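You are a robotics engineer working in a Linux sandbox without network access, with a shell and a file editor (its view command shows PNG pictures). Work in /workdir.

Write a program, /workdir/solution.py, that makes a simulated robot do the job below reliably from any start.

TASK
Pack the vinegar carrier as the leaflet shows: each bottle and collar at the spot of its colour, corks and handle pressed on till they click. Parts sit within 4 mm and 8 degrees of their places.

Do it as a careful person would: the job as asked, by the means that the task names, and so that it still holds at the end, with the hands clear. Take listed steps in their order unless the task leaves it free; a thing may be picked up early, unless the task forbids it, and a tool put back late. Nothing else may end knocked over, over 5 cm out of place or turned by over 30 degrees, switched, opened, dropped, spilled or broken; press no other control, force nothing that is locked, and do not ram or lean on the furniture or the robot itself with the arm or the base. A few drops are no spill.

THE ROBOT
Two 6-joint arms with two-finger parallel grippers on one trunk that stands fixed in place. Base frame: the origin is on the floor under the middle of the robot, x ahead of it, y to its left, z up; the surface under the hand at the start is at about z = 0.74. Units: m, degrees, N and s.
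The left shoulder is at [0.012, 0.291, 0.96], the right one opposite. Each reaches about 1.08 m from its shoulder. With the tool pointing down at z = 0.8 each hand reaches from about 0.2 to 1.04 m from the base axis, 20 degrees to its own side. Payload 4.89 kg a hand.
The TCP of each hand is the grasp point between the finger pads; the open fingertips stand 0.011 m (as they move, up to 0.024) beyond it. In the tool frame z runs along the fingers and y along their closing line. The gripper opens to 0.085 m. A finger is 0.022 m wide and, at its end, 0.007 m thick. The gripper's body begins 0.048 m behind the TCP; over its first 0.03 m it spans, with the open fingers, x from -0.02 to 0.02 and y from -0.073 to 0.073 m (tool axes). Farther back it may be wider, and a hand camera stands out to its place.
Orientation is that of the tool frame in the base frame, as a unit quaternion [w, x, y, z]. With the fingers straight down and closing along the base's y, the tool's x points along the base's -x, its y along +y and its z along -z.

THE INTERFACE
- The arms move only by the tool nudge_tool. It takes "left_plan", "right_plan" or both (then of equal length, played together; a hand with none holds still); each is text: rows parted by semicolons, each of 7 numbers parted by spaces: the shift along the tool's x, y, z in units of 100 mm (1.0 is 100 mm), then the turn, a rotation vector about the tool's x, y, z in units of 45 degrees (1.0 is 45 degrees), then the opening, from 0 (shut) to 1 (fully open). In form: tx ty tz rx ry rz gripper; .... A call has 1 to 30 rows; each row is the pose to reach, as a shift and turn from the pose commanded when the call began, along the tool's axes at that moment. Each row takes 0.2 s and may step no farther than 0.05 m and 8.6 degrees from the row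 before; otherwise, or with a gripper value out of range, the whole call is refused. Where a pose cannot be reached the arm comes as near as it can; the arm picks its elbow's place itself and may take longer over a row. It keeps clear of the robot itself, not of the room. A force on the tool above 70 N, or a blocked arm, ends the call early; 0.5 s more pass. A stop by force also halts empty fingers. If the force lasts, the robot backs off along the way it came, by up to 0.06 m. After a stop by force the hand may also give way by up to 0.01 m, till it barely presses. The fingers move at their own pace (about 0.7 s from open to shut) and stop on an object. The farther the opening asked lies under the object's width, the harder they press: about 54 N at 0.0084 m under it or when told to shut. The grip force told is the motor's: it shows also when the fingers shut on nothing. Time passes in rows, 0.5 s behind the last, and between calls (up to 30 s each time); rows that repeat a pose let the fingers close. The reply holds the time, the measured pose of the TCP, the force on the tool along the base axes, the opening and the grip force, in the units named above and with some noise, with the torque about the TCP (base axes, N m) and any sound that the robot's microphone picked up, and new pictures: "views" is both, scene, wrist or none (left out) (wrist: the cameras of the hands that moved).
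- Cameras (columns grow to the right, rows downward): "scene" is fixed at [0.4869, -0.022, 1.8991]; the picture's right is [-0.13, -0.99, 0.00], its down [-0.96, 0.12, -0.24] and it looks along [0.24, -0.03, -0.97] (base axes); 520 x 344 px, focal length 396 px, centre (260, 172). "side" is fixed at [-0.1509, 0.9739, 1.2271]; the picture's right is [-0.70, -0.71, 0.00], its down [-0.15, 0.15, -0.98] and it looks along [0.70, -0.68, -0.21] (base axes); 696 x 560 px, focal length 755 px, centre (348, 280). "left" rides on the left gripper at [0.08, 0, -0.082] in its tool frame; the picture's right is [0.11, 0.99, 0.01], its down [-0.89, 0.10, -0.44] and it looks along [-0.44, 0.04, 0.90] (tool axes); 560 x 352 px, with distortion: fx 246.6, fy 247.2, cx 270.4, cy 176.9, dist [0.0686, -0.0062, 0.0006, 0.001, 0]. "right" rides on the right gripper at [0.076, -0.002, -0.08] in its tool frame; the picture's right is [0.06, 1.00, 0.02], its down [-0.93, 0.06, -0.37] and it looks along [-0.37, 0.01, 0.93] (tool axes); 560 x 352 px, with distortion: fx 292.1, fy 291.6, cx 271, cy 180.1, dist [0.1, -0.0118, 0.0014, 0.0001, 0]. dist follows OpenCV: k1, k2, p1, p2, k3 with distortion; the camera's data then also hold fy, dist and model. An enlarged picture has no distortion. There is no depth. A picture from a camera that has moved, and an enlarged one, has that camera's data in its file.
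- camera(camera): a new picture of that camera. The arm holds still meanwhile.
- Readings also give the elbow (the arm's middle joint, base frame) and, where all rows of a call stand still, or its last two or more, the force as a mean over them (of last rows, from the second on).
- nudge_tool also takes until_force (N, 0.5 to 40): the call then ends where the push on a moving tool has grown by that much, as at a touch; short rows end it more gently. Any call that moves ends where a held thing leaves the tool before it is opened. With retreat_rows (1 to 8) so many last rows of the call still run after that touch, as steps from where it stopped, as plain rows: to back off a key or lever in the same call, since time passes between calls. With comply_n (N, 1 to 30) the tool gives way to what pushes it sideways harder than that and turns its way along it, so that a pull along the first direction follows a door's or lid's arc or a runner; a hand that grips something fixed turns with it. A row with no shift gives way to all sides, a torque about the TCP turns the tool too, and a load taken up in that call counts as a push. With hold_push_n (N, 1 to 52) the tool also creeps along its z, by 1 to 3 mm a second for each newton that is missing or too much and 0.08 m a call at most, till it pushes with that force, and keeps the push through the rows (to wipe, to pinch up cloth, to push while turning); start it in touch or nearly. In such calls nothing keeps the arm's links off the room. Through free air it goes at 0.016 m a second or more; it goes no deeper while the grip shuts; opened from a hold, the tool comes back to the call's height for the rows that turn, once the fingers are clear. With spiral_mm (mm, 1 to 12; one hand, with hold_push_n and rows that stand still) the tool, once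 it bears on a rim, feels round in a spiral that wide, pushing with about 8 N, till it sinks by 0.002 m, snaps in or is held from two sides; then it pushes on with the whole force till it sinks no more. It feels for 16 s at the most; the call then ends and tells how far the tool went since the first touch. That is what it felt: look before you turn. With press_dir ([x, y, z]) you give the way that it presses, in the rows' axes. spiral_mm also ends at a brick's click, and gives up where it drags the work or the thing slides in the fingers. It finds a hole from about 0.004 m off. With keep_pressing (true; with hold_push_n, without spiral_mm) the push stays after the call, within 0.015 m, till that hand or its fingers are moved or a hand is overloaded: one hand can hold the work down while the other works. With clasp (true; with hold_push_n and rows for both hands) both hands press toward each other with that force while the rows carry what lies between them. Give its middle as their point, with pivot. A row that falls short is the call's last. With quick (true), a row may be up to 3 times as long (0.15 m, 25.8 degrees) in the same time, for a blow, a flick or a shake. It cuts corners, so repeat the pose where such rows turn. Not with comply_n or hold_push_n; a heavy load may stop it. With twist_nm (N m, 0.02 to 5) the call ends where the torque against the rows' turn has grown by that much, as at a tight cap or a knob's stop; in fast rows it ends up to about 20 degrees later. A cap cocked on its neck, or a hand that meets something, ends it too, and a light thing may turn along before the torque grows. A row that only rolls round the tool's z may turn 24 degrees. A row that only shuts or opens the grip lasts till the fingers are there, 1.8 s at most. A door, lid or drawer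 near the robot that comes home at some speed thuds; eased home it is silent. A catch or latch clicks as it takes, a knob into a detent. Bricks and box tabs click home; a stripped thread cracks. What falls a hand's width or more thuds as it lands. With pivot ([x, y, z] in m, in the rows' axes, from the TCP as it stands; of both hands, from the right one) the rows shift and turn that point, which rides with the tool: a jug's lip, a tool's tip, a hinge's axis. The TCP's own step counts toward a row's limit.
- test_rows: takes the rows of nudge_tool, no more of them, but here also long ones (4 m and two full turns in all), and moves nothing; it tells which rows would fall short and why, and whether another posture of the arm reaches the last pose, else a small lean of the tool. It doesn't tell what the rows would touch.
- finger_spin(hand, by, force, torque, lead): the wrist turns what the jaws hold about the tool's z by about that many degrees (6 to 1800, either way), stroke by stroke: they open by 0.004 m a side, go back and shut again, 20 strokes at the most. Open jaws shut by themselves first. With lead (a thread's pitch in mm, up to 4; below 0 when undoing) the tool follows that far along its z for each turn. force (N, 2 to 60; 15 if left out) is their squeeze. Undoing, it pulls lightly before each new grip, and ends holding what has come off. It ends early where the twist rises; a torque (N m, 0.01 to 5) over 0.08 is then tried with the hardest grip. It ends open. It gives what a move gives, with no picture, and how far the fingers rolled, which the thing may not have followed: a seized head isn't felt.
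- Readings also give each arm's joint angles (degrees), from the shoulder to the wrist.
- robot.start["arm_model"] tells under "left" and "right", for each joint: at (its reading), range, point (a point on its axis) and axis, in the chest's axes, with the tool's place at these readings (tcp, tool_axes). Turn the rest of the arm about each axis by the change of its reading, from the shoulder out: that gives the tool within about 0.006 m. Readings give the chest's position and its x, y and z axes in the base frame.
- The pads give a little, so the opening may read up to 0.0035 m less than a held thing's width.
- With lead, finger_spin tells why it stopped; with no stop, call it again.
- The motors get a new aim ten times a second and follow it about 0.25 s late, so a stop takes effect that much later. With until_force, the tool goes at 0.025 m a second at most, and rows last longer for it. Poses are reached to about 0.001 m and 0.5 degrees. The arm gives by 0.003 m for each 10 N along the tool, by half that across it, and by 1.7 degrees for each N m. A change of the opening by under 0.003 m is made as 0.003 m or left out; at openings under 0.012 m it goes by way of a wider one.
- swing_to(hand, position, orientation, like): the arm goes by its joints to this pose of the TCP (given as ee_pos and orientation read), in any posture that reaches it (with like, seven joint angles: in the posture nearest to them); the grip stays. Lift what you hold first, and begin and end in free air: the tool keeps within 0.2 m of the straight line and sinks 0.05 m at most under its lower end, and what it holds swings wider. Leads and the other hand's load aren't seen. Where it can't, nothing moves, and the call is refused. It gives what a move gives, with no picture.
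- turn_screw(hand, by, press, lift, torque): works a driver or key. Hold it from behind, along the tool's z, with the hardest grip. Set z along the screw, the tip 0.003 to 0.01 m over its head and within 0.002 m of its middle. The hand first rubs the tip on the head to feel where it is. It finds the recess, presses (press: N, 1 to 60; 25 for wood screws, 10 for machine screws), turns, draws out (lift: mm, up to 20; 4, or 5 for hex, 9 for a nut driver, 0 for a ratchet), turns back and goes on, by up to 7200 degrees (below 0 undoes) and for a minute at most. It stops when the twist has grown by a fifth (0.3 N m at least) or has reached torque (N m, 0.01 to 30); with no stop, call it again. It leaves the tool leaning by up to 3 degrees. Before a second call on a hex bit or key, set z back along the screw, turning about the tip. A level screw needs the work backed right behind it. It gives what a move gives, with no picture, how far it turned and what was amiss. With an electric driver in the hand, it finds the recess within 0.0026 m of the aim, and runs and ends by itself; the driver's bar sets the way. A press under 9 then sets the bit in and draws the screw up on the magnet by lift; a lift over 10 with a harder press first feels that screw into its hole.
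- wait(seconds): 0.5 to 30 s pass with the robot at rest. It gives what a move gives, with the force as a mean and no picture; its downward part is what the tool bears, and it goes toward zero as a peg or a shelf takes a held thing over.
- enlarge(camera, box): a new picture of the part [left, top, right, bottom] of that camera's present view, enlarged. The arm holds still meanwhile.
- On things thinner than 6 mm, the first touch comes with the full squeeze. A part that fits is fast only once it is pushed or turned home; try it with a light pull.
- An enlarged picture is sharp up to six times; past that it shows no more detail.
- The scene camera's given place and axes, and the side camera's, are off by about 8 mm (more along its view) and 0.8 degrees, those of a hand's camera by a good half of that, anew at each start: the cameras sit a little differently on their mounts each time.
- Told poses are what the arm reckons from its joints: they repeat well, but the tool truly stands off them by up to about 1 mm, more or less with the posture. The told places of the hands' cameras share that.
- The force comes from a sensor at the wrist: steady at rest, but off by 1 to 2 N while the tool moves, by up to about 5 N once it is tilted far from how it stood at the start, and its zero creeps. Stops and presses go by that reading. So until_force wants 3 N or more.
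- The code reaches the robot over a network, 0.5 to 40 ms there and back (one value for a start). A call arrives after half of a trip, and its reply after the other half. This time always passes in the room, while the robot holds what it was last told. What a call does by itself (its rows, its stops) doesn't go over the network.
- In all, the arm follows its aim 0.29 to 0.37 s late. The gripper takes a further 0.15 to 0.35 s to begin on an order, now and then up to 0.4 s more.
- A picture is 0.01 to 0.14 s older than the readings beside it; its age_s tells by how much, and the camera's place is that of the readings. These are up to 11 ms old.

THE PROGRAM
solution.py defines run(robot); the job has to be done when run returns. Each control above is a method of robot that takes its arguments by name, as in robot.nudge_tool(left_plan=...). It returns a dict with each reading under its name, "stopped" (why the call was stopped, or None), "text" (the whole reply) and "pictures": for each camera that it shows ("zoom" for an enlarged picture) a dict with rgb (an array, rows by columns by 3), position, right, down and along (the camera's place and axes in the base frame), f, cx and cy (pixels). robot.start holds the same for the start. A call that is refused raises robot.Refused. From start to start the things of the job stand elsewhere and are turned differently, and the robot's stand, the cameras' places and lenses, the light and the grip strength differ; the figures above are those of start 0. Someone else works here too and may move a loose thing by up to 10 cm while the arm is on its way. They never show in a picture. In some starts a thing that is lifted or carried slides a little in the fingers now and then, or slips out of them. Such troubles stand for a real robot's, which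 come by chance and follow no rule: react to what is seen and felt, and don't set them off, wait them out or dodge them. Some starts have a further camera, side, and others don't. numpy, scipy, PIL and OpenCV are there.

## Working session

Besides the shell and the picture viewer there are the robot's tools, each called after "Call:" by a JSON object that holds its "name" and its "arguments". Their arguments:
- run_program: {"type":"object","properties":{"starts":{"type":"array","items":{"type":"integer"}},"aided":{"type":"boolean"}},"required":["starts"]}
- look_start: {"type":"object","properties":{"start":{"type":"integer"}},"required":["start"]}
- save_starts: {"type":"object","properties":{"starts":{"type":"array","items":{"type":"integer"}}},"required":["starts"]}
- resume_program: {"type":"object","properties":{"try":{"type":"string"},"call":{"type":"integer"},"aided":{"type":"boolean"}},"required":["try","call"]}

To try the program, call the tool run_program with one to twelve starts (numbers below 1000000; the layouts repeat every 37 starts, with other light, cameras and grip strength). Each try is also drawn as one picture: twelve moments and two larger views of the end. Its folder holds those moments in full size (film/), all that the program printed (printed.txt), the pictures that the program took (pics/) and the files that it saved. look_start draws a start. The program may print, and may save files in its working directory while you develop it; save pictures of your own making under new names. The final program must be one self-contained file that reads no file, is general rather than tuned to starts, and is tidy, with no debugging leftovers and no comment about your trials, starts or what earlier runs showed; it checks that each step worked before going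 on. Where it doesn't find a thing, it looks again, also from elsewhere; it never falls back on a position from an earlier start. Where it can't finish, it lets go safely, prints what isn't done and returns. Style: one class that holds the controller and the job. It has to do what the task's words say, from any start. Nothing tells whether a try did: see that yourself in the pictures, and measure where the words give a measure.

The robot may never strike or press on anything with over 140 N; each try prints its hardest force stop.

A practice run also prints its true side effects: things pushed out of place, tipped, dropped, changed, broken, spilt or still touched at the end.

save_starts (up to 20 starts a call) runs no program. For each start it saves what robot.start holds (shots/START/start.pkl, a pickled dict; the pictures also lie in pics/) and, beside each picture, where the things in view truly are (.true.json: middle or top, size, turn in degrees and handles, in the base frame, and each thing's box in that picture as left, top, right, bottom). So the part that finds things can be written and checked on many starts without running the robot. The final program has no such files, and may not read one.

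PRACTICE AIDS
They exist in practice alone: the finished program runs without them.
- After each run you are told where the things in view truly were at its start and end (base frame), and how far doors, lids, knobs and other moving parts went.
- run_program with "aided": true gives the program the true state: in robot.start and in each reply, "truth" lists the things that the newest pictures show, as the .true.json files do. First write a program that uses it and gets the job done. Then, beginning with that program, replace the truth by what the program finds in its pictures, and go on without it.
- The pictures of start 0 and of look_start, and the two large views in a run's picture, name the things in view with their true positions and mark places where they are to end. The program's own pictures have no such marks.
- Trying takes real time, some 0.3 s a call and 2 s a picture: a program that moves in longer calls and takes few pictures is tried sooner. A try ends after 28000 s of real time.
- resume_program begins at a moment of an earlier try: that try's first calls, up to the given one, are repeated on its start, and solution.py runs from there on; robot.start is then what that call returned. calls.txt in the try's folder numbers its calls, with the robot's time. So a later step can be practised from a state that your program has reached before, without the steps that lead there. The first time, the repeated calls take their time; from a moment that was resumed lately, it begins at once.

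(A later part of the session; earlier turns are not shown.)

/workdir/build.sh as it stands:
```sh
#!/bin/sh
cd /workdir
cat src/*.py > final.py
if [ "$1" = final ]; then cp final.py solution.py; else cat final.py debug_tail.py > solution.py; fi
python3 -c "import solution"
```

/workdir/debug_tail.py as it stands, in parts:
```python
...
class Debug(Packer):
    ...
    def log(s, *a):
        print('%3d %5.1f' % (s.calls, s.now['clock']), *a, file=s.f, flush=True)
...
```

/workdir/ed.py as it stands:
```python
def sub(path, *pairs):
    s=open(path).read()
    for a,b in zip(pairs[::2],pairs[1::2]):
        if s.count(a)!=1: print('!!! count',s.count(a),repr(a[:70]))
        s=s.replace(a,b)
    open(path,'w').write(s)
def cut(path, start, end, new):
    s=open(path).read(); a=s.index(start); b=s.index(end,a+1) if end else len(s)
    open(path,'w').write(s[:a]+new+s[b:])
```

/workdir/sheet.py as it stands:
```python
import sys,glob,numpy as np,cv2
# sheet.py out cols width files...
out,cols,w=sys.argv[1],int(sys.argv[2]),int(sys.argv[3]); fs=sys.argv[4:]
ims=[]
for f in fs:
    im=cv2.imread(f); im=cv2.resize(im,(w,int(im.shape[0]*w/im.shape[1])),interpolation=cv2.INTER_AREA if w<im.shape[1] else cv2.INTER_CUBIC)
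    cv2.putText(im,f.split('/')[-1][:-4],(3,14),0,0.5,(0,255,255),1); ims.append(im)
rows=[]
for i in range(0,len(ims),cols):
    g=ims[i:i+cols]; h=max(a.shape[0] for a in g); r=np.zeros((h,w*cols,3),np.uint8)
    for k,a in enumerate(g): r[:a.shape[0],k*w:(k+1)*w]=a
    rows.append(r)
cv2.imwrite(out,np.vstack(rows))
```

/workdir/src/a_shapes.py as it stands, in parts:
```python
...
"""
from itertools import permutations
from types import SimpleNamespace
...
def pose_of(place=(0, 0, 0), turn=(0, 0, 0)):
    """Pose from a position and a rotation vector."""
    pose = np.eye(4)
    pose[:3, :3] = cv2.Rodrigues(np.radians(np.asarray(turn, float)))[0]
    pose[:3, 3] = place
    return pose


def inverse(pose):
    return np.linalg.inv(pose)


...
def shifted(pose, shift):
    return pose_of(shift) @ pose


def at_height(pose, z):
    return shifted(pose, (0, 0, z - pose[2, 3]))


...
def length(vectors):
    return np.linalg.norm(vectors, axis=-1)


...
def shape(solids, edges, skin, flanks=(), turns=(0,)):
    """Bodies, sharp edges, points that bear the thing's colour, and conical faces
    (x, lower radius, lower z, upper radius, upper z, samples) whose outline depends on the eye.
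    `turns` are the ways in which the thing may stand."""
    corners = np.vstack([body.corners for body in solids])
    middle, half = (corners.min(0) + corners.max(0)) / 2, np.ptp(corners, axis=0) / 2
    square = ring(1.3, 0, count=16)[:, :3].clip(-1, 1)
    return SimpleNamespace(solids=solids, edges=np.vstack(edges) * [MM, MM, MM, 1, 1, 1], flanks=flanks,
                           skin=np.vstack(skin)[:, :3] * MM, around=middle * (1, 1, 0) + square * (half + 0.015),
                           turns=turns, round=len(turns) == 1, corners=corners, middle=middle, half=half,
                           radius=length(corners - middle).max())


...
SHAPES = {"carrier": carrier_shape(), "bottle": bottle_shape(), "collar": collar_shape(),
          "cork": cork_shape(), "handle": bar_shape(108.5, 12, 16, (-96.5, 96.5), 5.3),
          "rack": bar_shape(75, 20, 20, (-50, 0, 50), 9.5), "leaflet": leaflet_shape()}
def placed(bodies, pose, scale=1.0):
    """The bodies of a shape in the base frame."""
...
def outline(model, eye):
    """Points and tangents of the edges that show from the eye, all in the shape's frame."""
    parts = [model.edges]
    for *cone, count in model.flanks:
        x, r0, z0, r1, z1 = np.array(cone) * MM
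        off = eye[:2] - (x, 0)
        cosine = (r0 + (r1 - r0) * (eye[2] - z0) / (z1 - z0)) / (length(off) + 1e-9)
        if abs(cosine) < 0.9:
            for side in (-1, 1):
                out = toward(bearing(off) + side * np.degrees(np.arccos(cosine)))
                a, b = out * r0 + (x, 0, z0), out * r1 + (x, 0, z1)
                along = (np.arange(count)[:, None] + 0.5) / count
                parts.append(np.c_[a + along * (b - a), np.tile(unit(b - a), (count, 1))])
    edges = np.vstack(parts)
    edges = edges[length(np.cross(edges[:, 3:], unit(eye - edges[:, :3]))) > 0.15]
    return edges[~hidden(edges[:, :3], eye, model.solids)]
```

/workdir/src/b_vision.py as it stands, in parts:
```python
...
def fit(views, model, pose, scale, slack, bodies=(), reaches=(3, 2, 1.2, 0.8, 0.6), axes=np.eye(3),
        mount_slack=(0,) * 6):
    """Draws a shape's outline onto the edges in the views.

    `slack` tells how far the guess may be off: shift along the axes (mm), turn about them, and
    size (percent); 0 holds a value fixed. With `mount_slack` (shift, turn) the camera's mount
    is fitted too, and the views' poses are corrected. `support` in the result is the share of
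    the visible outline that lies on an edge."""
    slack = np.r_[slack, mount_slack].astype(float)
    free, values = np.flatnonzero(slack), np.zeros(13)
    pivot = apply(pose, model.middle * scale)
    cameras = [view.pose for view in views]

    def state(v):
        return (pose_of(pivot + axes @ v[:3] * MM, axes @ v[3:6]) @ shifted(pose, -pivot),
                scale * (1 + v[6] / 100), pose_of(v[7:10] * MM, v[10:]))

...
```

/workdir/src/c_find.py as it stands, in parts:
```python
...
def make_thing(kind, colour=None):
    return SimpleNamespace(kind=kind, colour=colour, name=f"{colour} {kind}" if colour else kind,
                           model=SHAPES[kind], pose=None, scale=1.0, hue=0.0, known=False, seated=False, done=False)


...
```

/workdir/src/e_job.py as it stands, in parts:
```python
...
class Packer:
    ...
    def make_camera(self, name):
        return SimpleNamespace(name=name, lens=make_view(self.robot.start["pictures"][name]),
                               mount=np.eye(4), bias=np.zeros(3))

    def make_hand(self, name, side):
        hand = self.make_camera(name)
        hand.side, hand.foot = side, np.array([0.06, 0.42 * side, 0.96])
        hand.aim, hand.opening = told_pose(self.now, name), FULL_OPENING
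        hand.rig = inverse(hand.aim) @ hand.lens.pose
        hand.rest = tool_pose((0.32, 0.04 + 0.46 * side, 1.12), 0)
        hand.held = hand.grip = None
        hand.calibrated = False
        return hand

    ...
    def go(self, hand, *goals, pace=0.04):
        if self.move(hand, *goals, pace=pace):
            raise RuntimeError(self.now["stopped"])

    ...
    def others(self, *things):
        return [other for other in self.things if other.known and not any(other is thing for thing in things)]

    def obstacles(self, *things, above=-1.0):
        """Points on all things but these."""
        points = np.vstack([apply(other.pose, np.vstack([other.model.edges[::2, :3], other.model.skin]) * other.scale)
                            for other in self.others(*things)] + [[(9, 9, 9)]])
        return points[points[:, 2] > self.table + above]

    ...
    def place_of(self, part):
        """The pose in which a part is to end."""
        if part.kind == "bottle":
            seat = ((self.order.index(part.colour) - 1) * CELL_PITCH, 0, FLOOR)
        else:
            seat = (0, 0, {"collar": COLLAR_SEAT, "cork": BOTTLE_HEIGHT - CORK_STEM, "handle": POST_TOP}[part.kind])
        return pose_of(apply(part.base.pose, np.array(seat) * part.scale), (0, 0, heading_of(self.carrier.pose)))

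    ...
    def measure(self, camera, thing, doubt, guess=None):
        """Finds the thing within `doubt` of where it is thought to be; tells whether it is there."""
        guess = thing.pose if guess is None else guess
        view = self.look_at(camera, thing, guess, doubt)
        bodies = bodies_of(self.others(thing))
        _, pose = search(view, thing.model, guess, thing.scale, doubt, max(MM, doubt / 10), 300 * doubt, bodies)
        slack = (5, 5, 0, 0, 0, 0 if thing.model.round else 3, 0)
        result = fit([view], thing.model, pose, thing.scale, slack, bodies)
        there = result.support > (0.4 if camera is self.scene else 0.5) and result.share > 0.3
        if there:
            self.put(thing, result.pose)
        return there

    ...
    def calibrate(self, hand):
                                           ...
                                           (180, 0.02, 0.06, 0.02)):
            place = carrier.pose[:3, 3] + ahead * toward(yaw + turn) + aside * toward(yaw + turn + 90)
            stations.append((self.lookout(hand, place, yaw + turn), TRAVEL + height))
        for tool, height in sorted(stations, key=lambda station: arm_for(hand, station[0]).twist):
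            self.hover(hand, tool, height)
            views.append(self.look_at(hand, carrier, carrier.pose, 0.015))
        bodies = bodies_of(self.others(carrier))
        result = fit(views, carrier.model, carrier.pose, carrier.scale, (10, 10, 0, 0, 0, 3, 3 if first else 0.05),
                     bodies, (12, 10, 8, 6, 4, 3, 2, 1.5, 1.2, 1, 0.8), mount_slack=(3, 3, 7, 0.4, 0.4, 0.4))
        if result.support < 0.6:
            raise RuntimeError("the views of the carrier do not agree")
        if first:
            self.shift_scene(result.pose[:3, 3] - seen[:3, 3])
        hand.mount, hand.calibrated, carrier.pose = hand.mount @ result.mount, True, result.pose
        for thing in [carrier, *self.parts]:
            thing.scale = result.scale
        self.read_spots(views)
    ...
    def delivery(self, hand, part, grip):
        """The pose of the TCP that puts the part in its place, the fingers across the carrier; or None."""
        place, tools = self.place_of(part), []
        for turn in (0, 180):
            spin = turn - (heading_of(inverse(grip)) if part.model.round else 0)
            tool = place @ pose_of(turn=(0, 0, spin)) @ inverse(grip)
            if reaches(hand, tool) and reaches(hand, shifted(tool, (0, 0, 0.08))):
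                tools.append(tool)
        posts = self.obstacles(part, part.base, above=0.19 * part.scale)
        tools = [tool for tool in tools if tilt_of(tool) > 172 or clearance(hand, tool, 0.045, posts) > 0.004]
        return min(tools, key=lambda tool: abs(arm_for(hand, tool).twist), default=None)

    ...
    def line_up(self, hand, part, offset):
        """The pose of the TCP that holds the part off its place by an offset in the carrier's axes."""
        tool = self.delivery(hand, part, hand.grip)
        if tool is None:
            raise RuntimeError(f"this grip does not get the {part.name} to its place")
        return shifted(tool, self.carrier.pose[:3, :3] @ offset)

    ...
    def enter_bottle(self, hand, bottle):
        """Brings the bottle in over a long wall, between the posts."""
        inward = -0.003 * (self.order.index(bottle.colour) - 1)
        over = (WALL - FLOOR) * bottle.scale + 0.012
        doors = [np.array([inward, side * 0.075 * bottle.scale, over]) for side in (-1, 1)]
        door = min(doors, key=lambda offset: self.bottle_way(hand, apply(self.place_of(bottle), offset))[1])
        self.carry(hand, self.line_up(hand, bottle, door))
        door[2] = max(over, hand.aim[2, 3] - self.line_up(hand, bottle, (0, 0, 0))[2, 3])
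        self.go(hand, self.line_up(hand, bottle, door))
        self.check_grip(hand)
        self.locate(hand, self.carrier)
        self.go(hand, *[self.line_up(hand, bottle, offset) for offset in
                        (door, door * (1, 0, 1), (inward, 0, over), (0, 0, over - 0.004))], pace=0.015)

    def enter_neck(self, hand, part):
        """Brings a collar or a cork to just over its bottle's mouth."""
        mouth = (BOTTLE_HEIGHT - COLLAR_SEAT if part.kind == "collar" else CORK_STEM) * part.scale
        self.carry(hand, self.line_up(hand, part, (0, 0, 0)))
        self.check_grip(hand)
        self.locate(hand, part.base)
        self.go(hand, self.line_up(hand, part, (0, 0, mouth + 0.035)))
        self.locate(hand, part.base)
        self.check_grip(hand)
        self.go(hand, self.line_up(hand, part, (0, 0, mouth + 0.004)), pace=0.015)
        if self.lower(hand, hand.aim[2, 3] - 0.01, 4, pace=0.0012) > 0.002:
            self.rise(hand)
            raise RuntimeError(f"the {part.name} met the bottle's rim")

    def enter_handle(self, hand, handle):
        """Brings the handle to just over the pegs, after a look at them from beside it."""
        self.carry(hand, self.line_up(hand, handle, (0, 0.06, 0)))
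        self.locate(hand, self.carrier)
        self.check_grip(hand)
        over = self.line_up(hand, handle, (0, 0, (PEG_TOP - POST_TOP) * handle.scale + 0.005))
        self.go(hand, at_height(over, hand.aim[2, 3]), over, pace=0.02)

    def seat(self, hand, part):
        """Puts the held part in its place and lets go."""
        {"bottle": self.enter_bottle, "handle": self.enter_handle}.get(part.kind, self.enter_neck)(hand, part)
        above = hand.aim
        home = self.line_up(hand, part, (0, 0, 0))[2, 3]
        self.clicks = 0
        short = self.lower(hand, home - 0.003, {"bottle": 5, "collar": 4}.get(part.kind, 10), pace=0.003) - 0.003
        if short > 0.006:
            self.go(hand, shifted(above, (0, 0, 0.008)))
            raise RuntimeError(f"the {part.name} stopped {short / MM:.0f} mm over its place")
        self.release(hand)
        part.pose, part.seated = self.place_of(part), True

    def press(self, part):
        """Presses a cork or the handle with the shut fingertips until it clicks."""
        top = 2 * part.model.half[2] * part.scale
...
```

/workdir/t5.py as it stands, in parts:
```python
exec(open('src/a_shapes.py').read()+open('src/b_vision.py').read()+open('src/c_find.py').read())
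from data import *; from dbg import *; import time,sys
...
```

```bash
cd /workdir && grep -h "measure scene" runs/009_start*/log.txt | awk '$1<20' | sed 's/\[.*err//' | tr -s ' ' | cut -d' ' -f6- | sed 's/tilt.*//;s/sup //;s/sh //' | tr '\n' ';' ; python3 - <<'E'
from ed import *
sub('src/a_shapes.py',"radius=length(corners - middle).max())","radius=length(corners - middle).max(), cargo=[])",
"`turns` are the ways in which the thing may stand.","`turns` are the ways in which the thing may stand; bodies added to `cargo` hide parts of it.",
"eye, model.solids)]","eye, model.solids + model.cargo)]")
sub('src/b_vision.py',"mount_slack=(0,) * 6):","loose_mount=False):","With `mount_slack` (shift, turn) the","With `loose_mount` the",
"np.r_[slack, mount_slack].astype(float)","np.r_[slack, np.multiply((3, 3, 7, 0.4, 0.4, 0.4), loose_mount)]")
sub('src/c_find.py',"model=SHAPES[kind],","model=copy(SHAPES[kind]),")
sub('src/a_shapes.py',"from itertools","from copy import copy\nfrom itertools")
sub('src/e_job.py',"mount_slack=(3, 3, 7, 0.4, 0.4, 0.4))","loose_mount=True)",
"        hand.calibrated = False\n","","bias=np.zeros(3))","bias=np.zeros(3), calibrated=False)",
"        result = fit([view], thing.model, pose, thing.scale, slack, bodies)\n","""        reaches = (3, 2, 1.2, 0.8, 0.6) if camera.calibrated else (5, 4, 3, 2, 1.5, 1, 0.8)
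        result = fit([view], thing.model, pose, thing.scale, slack, bodies, reaches, loose_mount=not camera.calibrated)
""","result.share > 0.3","result.share > 0.2",
"self.obstacles(part, part.base, above=0.19 * part.scale)","self.obstacles(part, above=0.197 * part.scale)",
"""        return [other for other in self.things if other.known and not any(other is thing for thing in things)]
""",'''        """The things whose places are known, but for these."""
        return [other for other in self.things if (self.carrier if other.seated else other).known
                and not any(other is thing for thing in things)]
''',
"""        self.go(hand, *[self.line_up(hand, bottle, offset) for offset in
                        (door, door * (1, 0, 1), (inward, 0, over), (0, 0, over - 0.004))], pace=0.015)
""","""        way = [self.line_up(hand, bottle, offset)
               for offset in (door, door * (1, 0, 1), (inward, 0, over), (0, 0, over - 0.004))]
        self.go(hand, *way, pace=0.015)
        return way
""","""        self.go(hand, self.line_up(hand, part, (0, 0, mouth + 0.004)), pace=0.015)
""","""        way = [hand.aim, self.line_up(hand, part, (0, 0, mouth + 0.004))]
        self.go(hand, way[1], pace=0.015)
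""","""met the bottle's rim")
""","""met the bottle's rim")
        return way
""","""        self.go(hand, at_height(over, hand.aim[2, 3]), over, pace=0.02)
""","""        way = [at_height(over, hand.aim[2, 3]), over]
        self.go(hand, *way, pace=0.02)
        return way
""",'''        {"bottle": self.enter_bottle, "handle": self.enter_handle}.get(part.kind, self.enter_neck)(hand, part)
        above = hand.aim
''','''        enter = {"bottle": self.enter_bottle, "handle": self.enter_handle}.get(part.kind, self.enter_neck)
        way = enter(hand, part)
''',"self.go(hand, shifted(above, (0, 0, 0.008)))","self.go(hand, *way[::-1], pace=0.015)",
"""        part.pose, part.seated = self.place_of(part), True
""","""        part.pose, part.seated = self.place_of(part), True
        within = inverse(self.carrier.pose) @ part.pose
        self.carrier.model.cargo = self.carrier.model.cargo + placed(part.model.solids, pose_of(within[:3, 3] / part.scale))
""")
E
./build.sh
```

```text
leaflet True 0.68 0.85 [ 994.1 -297.4 740. ] d [0.1 1.3] ;carrier True 0.81 1.00 [-1.5 -9. 0.1] ;red bottle True 0.67 1.00 [ -4.8 -11.9 -0.2] ;green bottle True 0.73 1.00 [ -3.8 -10.5 -0.2] ;yellow bottle True 0.72 1.00 [ -4.3 -10.8 -0.2] ;handle True 0.99 1.00 [-2.2 -9.7 0.3] ;rack True 0.91 1.00 [ 765.3 -173.2 740. ] d [ 0.6 -0.1] ;red collar True 0.94 0.96 [-0.6 -8.9 0.3] ;yellow collar True 0.97 1.00 [-0.8 -9.5 0.3] ;cork True 0.52 1.00 [-1.6 -9.1 0.4] ;cork True 0.64 1.00 [-1.5 -9.7 0.4] ;cork True 0.71 1.00 [ -0.3 -10.1 0.4] ;leaflet True 0.85 0.60 [ 916.7 -147.2 740. ] d [0.4 0. ] ;carrier True 0.55 1.00 [-6.5 9.2 7.9] ;red bottle False 0.34 1.00 [-9.4 -2.9 7.5] ;red bottle True 0.43 1.00 [-11.7 -2.8 7.5] ;green bottle False 0.37 1.00 [-8.1 -5.8 7.5] ;green bottle True 0.41 1.00 [ -81.1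 -149.6 7.5] ;yellow bottle True 0.40 1.00 [ 65.8 140.2 7.5] ;handle True 0.48 1.00 [-8.5 11. 4. ] ;rack True 0.99 0.89 [ 623.4 -119.1 740. ] d [ 0.2 -0.2] ;red collar True 0.45 1.00 [-8.7 6.2 4. ] ;green collar True 0.46 1.00 [-9.2 4.8 4. ] ;yellow collar True 0.46 1.00 [-8.3 3.3 4. ] ;cork True 0.47 1.00 [-9. 1. 3.9] ;cork True 0.47 1.00 [-11.4 5.1 3.9] ;cork True 0.46 1.00 [-5.1 3.6 3.9] ;leaflet True 0.79 0.61 [ 949.5 -101.1 740. ] d [0.4 0.1] ;carrier True 0.84 1.00 [-3.3 5.4 -5. ] ;red bottle True 0.90 1.00 [ 0.4 0.8 -4.5] ;green bottle True 0.82 1.00 [-1.4 2.5 -4.5] ;yellow bottle True 0.91 1.00 [ 2.2 3.9 -4.5] ;handle True 1.00 1.00 [-7.8 5.5 -3.3] ;rack True 0.99 1.00 [ 676.1 -115.2 740. ] d [0.2 0.1] ;red collar True 0.93 1.00 [-6.5 9.6 -3.3] ;green collar True 1.00 1.00 [-4.9 4.4 -3.3] ;yellow collar True 0.96 1.00 [-8.6 9.1 -3.3] ;cork True 0.70 1.00 [-6.9 7. -3.6] ;cork True 0.75 1.00 [-4.4 2.1 -3.6] ;cork True 0.84 1.00 [-2.8 7.5 -3.6] ;
```

Call:
{"name": "run_program", "arguments": {"starts": [0,4,16], "aided": true}}

```text
start 0: the program ran to its end; ended at 420 s after 300 calls; force stops 0; side effects: none; picture: runs/010_start0/film.png
truly, at the start (base frame, m): bottle carrier middle [0.762, 0.083, 0.854], turned 50.0 degrees; raspberry vinegar bottle middle [1.021, 0.445, 0.829], turned -74.0 degrees; red neck collar middle [0.805, -0.19, 0.748], turned -112.0 degrees; tarragon vinegar bottle middle [0.851, 0.377, 0.829], turned 68.0 degrees; green neck collar middle [0.853, -0.049, 0.748], turned 139.0 degrees; honey vinegar bottle middle [1.052, 0.337, 0.829], turned -119.0 degrees; yellow neck collar middle [0.695, -0.288, 0.748], turned -61.0 degrees; cork stopper middle [0.739, -0.052, 0.754], turned 53.0 degrees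; cork stopper middle [0.811, -0.369, 0.754], turned 8.0 degrees; cork stopper middle [0.647, -0.024, 0.754], turned 75.0 degrees; oak handle middle [0.912, -0.123, 0.748], turned 78.0 degrees
truly, at the end (base frame, m): bottle carrier middle [0.627, 0.099, 0.854], turned 50.0 degrees; raspberry vinegar bottle middle [0.587, 0.05, 0.837], turned 146.0 degrees; red neck collar middle [0.587, 0.05, 0.895], turned -61.0 degrees; tarragon vinegar bottle middle [0.628, 0.098, 0.837], turned 119.0 degrees; honey vinegar bottle middle [0.669, 0.148, 0.837], turned -33.0 degrees; yellow neck collar middle [0.669, 0.148, 0.895], turned -16.0 degrees; cork stopper middle [0.587, 0.05, 0.924], turned 13.0 degrees; cork stopper middle [0.669, 0.148, 0.924], turned 58.0 degrees; cork stopper middle [0.628, 0.098, 0.924], turned 5.0 degrees; oak handle middle [0.627, 0.099, 0.96], turned 50.0 degrees
bring carrier
The carrier is packed.
calls 300 clock 419.8 cpu 15

start 4: the program ran to its end; ended at 428 s after 310 calls; force stops 0; side effects: vin handle is still touched; picture: runs/010_start4/film.png
truly, at the start (base frame, m): bottle carrier middle [0.696, 0.085, 0.851], turned -74.0 degrees; raspberry vinegar bottle middle [0.804, 0.423, 0.827], turned 34.0 degrees; red neck collar middle [0.691, -0.23, 0.751], turned 141.0 degrees; tarragon vinegar bottle middle [0.784, 0.283, 0.827], turned -24.0 degrees; green neck collar middle [0.851, 0.045, 0.751], turned -60.0 degrees; honey vinegar bottle middle [0.631, 0.436, 0.827], turned 46.0 degrees; yellow neck collar middle [0.807, -0.278, 0.751], turned -145.0 degrees; cork stopper middle [0.783, -0.176, 0.757], turned 78.0 degrees; cork stopper middle [0.924, 0.171, 0.757], turned -24.0 degrees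; cork stopper middle [0.613, 0.061, 0.757], turned 139.0 degrees; oak handle middle [0.885, -0.119, 0.751], turned -78.0 degrees
truly, at the end (base frame, m): bottle carrier middle [0.699, 0.089, 0.851], turned -76.0 degrees; raspberry vinegar bottle middle [0.685, 0.151, 0.834], turned -59.0 degrees; red neck collar middle [0.685, 0.151, 0.889], turned 132.0 degrees; tarragon vinegar bottle middle [0.701, 0.088, 0.834], turned -99.0 degrees; green neck collar middle [0.701, 0.088, 0.889], turned -103.0 degrees; honey vinegar bottle middle [0.714, 0.031, 0.835], turned -44.0 degrees; yellow neck collar middle [0.714, 0.03, 0.889], turned -40.0 degrees; cork stopper middle [0.685, 0.151, 0.916], turned 166.0 degrees; cork stopper middle [0.701, 0.088, 0.916], turned -99.0 degrees; cork stopper middle [0.714, 0.031, 0.916], turned 63.0 degrees; oak handle middle [0.623, 0.1, 0.796], turned 106.0 degrees
Trying again: stopped in row 6 (left hand): the held thing left the tool; the commanded pose is now the measured one
Trying again: the carrier is not where it was
Trying again: something lies under the handle
Trying again: something lies under the handle
Trying again: something lies under the handle
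Trying again: something lies under the handle
Trying again: something lies under the handle
Stopping: a step keeps failing
The hands are not clear: something lies under the handle
Not done: handle.
calls 310 clock 427.7 cpu 15

start 16: the program ran to its end; ended at 385 s after 284 calls; force stops 0; side effects: none; picture: runs/010_start16/film.png
truly, at the start (base frame, m): bottle carrier middle [0.619, 0.056, 0.842], turned -81.0 degrees; raspberry vinegar bottle middle [0.739, 0.29, 0.818], turned -40.0 degrees; red neck collar middle [0.674, -0.229, 0.744], turned -79.0 degrees; tarragon vinegar bottle middle [0.637, 0.487, 0.818], turned 94.0 degrees; green neck collar middle [0.696, -0.17, 0.744], turned 117.0 degrees; honey vinegar bottle middle [0.563, 0.341, 0.818], turned -33.0 degrees; yellow neck collar middle [0.742, 0.038, 0.744], turned 14.0 degrees; cork stopper middle [0.512, 0.03, 0.75], turned 161.0 degrees; cork stopper middle [0.784, 0.076, 0.75], turned 9.0 degrees; cork stopper middle [0.855, -0.135, 0.75], turned 164.0 degrees; oak handle middle [0.77, -0.131, 0.744], turned -102.0 degrees
truly, at the end (base frame, m): bottle carrier middle [0.62, 0.057, 0.842], turned -81.0 degrees; raspberry vinegar bottle middle [0.612, 0.115, 0.826], turned -125.0 degrees; red neck collar middle [0.611, 0.116, 0.879], turned -98.0 degrees; tarragon vinegar bottle middle [0.621, 0.057, 0.826], turned -5.0 degrees; green neck collar middle [0.621, 0.057, 0.879], turned -158.0 degrees; honey vinegar bottle middle [0.628, -0.002, 0.826], turned -114.0 degrees; yellow neck collar middle [0.628, -0.002, 0.879], turned 55.0 degrees; cork stopper middle [0.628, -0.002, 0.906], turned -129.0 degrees; cork stopper middle [0.612, 0.115, 0.906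], turned 76.0 degrees; cork stopper middle [0.621, 0.057, 0.906], turned -112.0 degrees; oak handle middle [0.62, 0.057, 0.939], turned -81.0 degrees
The carrier is packed.
calls 284 clock 384.8 cpu 13
```

```bash
cd /workdir && cat > lg.sh <<'E'
#!/bin/sh
# lg.sh run from to
awk -v a=$2 -v b=$3 '$1>=a && $1<=b' /workdir/runs/$1/log.txt | sed 's/ off \[[^]]*\] \[[^]]*\]//; s/stopped in row/row/; s/(left hand)//; s/(right hand)//; s/until_force/uf/; s/\[ */[/g; s/,//g' | tr -s ' ' | cut -d' ' -f1,3- | cut -c1-170
E
chmod +x lg.sh; ./lg.sh 010_start4 276 300; python3 sheet.py v/a.png 4 390 runs/010_start16/m00[5-9]*.jpg runs/010_start16/m01[2-4]*.jpg runs/010_start4/m2[89]*.jpg
```

```text
276 move r 3 [638.9 69.3 1043.5] F [0.3 -0.5 -0.5] op 23.1/0.0 g 79 
277 move r 1 [623.8 100. 1043.9] F [0.5 -0.4 -1.1] op 23.1/0.0 g 79 
278 move r 6 [624.4 98.4 808.4] F [-2.4 -3.3 6.3] op 23.1/0.0 g 79 
279 move r 10 [623.3 98. 807. ] F [-1.7 -1.4 -0.3] op 23.1/0.0 g 78 {'uf': 4} row 2 : touch 
280 move r 1 [623.8 99.2 815.9] F [0.0 -0.3 -0.5] op 23.1/0.0 g 79 
281 move r 3 [623.7 99.2 815.9] F [0.2 -0.2 -0.4] op 23.1/0.0 g 79 
282 move r 6 [624.3 99.4 1044.2] F [-0.3 -0.5 -1.3] op 23.1/0.0 g 78 
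283 move r 1 [624.3 99.3 1043.9] F [0.0 0.0 -0.9] op 23.1/0.0 g 79 
284 move r 6 [623.6 99.3 806.6] F [-1.1 -1.2 2.9] op 23.1/0.0 g 78 
285 move r 10 [623.2 99.1 805.4] F [-1.7 -0.7 -0.7] op 23.1/0.0 g 79 {'uf': 4} row 3 : touch 
286 move r 1 [623.6 99.6 815.9] F [0.0 -0.1 -0.6] op 23.1/0.0 g 78 
287 move r 3 [623.5 99.7 815.8] F [0.1 -0.2 -0.6] op 23.1/0.0 g 79 
288 move r 6 [623.5 99.3 1044.4] F [0.3 0.1 -0.9] op 23.1/0.0 g 78 
289 move r 1 [623.6 99.4 1044.1] F [0.4 0.3 -1.0] op 23.1/0.0 g 79 
290 move r 6 [623.3 99.5 806.3] F [0.3 -0.3 -0.5] op 23.1/0.0 g 79 
291 move r 10 [622.7 99.5 803.3] F [-2.0 -0.7 -0.7] op 23.1/0.0 g 79 {'uf': 4} row 3 : touch 
292 move r 1 [623.3 99.4 817. ] F [0.5 -0.1 -0.2] op 23.1/0.0 g 79 
293 move r 3 [623.3 99.5 817.1] F [0.3 -0.2 -0.2] op 23.1/0.0 g 79 
294 move r 6 [623.5 99.7 1044.4] F [-0.1 0.0 -0.5] op 23.1/0.0 g 79 
295 move r 1 [623.5 99.8 1044.2] F [0.2 0.3 -0.7] op 23.1/0.0 g 79 
296 move r 6 [623.6 99.9 806.2] F [0.0 -0.3 -0.1] op 23.1/0.0 g 79 
297 move r 10 [623.4 99.5 805.2] F [0.0 -0.7 -0.4] op 23.1/0.0 g 79 {'uf': 4} row 2 : touch 
298 move r 1 [623.4 99.8 815.1] F [0.8 0.2 -0.5] op 23.1/0.0 g 79 
299 move r 3 [623.6 99.9 815.1] F [0.9 0.2 -0.8] op 23.1/0.0 g 78 
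300 move r 6 [623.5 100.1 1044.9] F [0.5 -0.2 -0.5] op 23.1/0.0 g 79 [ WARN:0@0.020] global loadsave.cpp:275 findDecoder imread_('runs/010_start4/m2[89]*.jpg'): can't open/read file: check file path/integrity
Traceback (most recent call last):
  File "/workdir/sheet.py", line 6, in <module>
    im=cv2.imread(f); im=cv2.resize(im,(w,int(im.shape[0]*w/im.shape[1])),interpolation=cv2.INTER_AREA if w<im.shape[1] else cv2.INTER_CUBIC)
                                              ^^^^^^^^
AttributeError: 'NoneType' object has no attribute 'shape'
```

View /workdir/v/a.png

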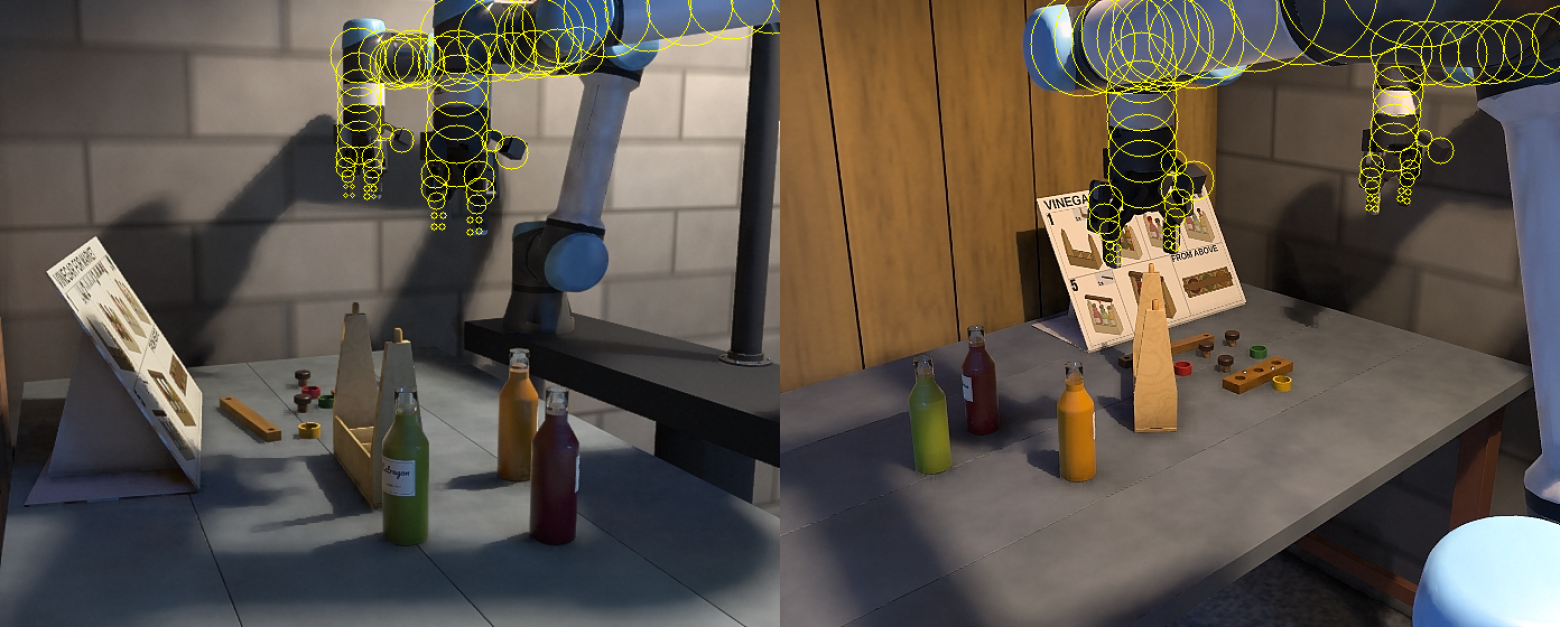

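View /workdir/runs/010_start4/film.png

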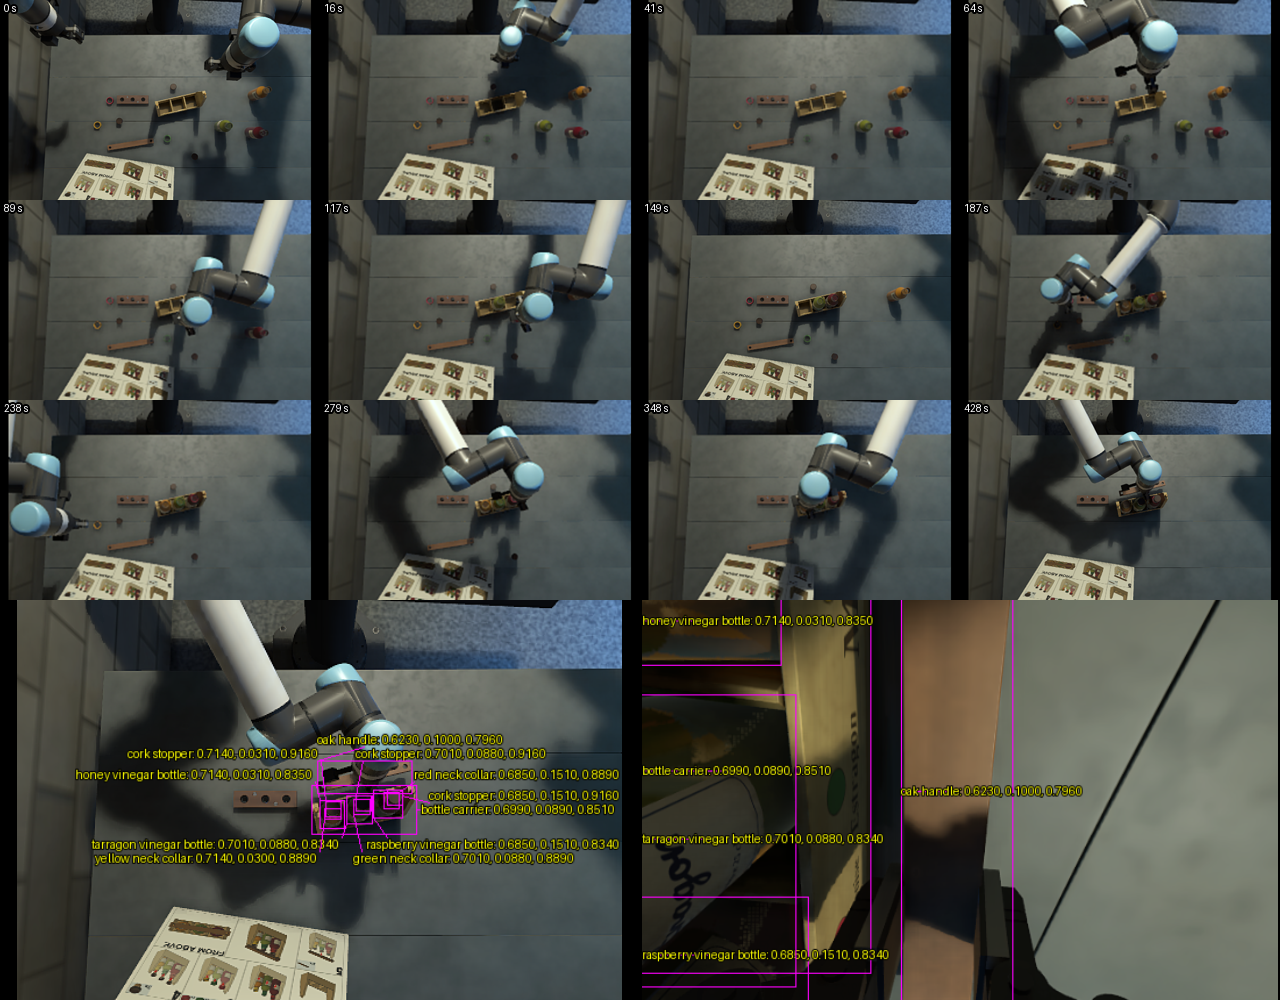

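```bash
cd /workdir && grep -n '!!' runs/010_start4/log.txt | head -2; n=$(grep '!!' runs/010_start4/log.txt | head -1 | awk '{print $1}'); ./lg.sh 010_start4 $((n-2)) $((n+9)); ./lg.sh 010_start4 271 275; python3 sheet.py v/a.png 4 390 runs/010_start16/m00[5-9]*.jpg runs/010_start16/m01[24]*.jpg runs/010_start4/m27[2-4]*.jpg
```

```text
89: 95 141.5 !!  stopped in row 6 (left hand): the held thing left the tool; the commanded pose is now the measured one
268:275 380.8 !!  the carrier is not where it was
 137.9 move l 9 [631.9 436.8 908. ] F [-0.2 0.1 -0.3] op 39.9/40.2 g 0 {'uf': 6} 
 139.8 move l 3 [631.9 436.8 908.1] F [-0.1 -0.3 -0.1] op 24.1/0.0 g 79 
 141.5 move l 30 [668.9 374.2 953.3] F [0.4 -0.1 -0.1] op 0.0/0.0 g 59 row 6 : the held thing left the tool 
 141.5 !! row 6 : the held thing left the tool; the commanded pose is now the measured one
 142.8 move l 3 [669. 374.2 953.3] F [0.4 -0.2 -0.2] op 0.0/0.0 g 59 
 144.9 move l 3 [669. 374.2 953.3] F [0.6 -0.1 0.1] op 39.9/40.2 g 0 
 146.2 move l 3 [668.7 374. 1043.9] F [0.0 0.1 0.0] op 39.9/40.2 g 0 
 146.2 == pack yellow bottle
 148.9 move l 10 [320.4 499.5 1119.7] F [0.2 -0.5 -0.1] op 39.9/40.2 g 0 
101 measure scene yellow bottle True sup 0.95 sh 1.00 [638.9 436.7 743.9] d [0.1 3.1] err [2.9 4.7 0.3] tilt 0
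102 move l 9 [639.2 436.3 1043.9] F [-0.3 -0.2 -0.5] op 39.9/40.2 g 0 
103 measure left yellow bottle True sup 0.72 sh 1.00 [636.6 432.5 743.9] d [-2.4 -4.3] err [0.6 0.5 0.3] tilt 0
271 move r 7 [885.8 -120.1 1044.3] F [-0.6 -0.1 0.0] op 23.1/0.0 g 79 
272 move r 20 [680. 37.7 1043.2] F [-0.2 0.1 0.0] op 23.1/0.0 g 79 
273 move r 4 [638.8 69.3 1043.5] F [0.3 -0.1 -0.3] op 23.1/0.0 g 79 
274 measure right carrier False sup 0.93 sh 0.18 [695.6 84.6 743.9] d [-1. -1.1] err [-0.4 -0.4 0. ] tilt 0 yaw -0.0
275 !! the carrier is not where it was
```

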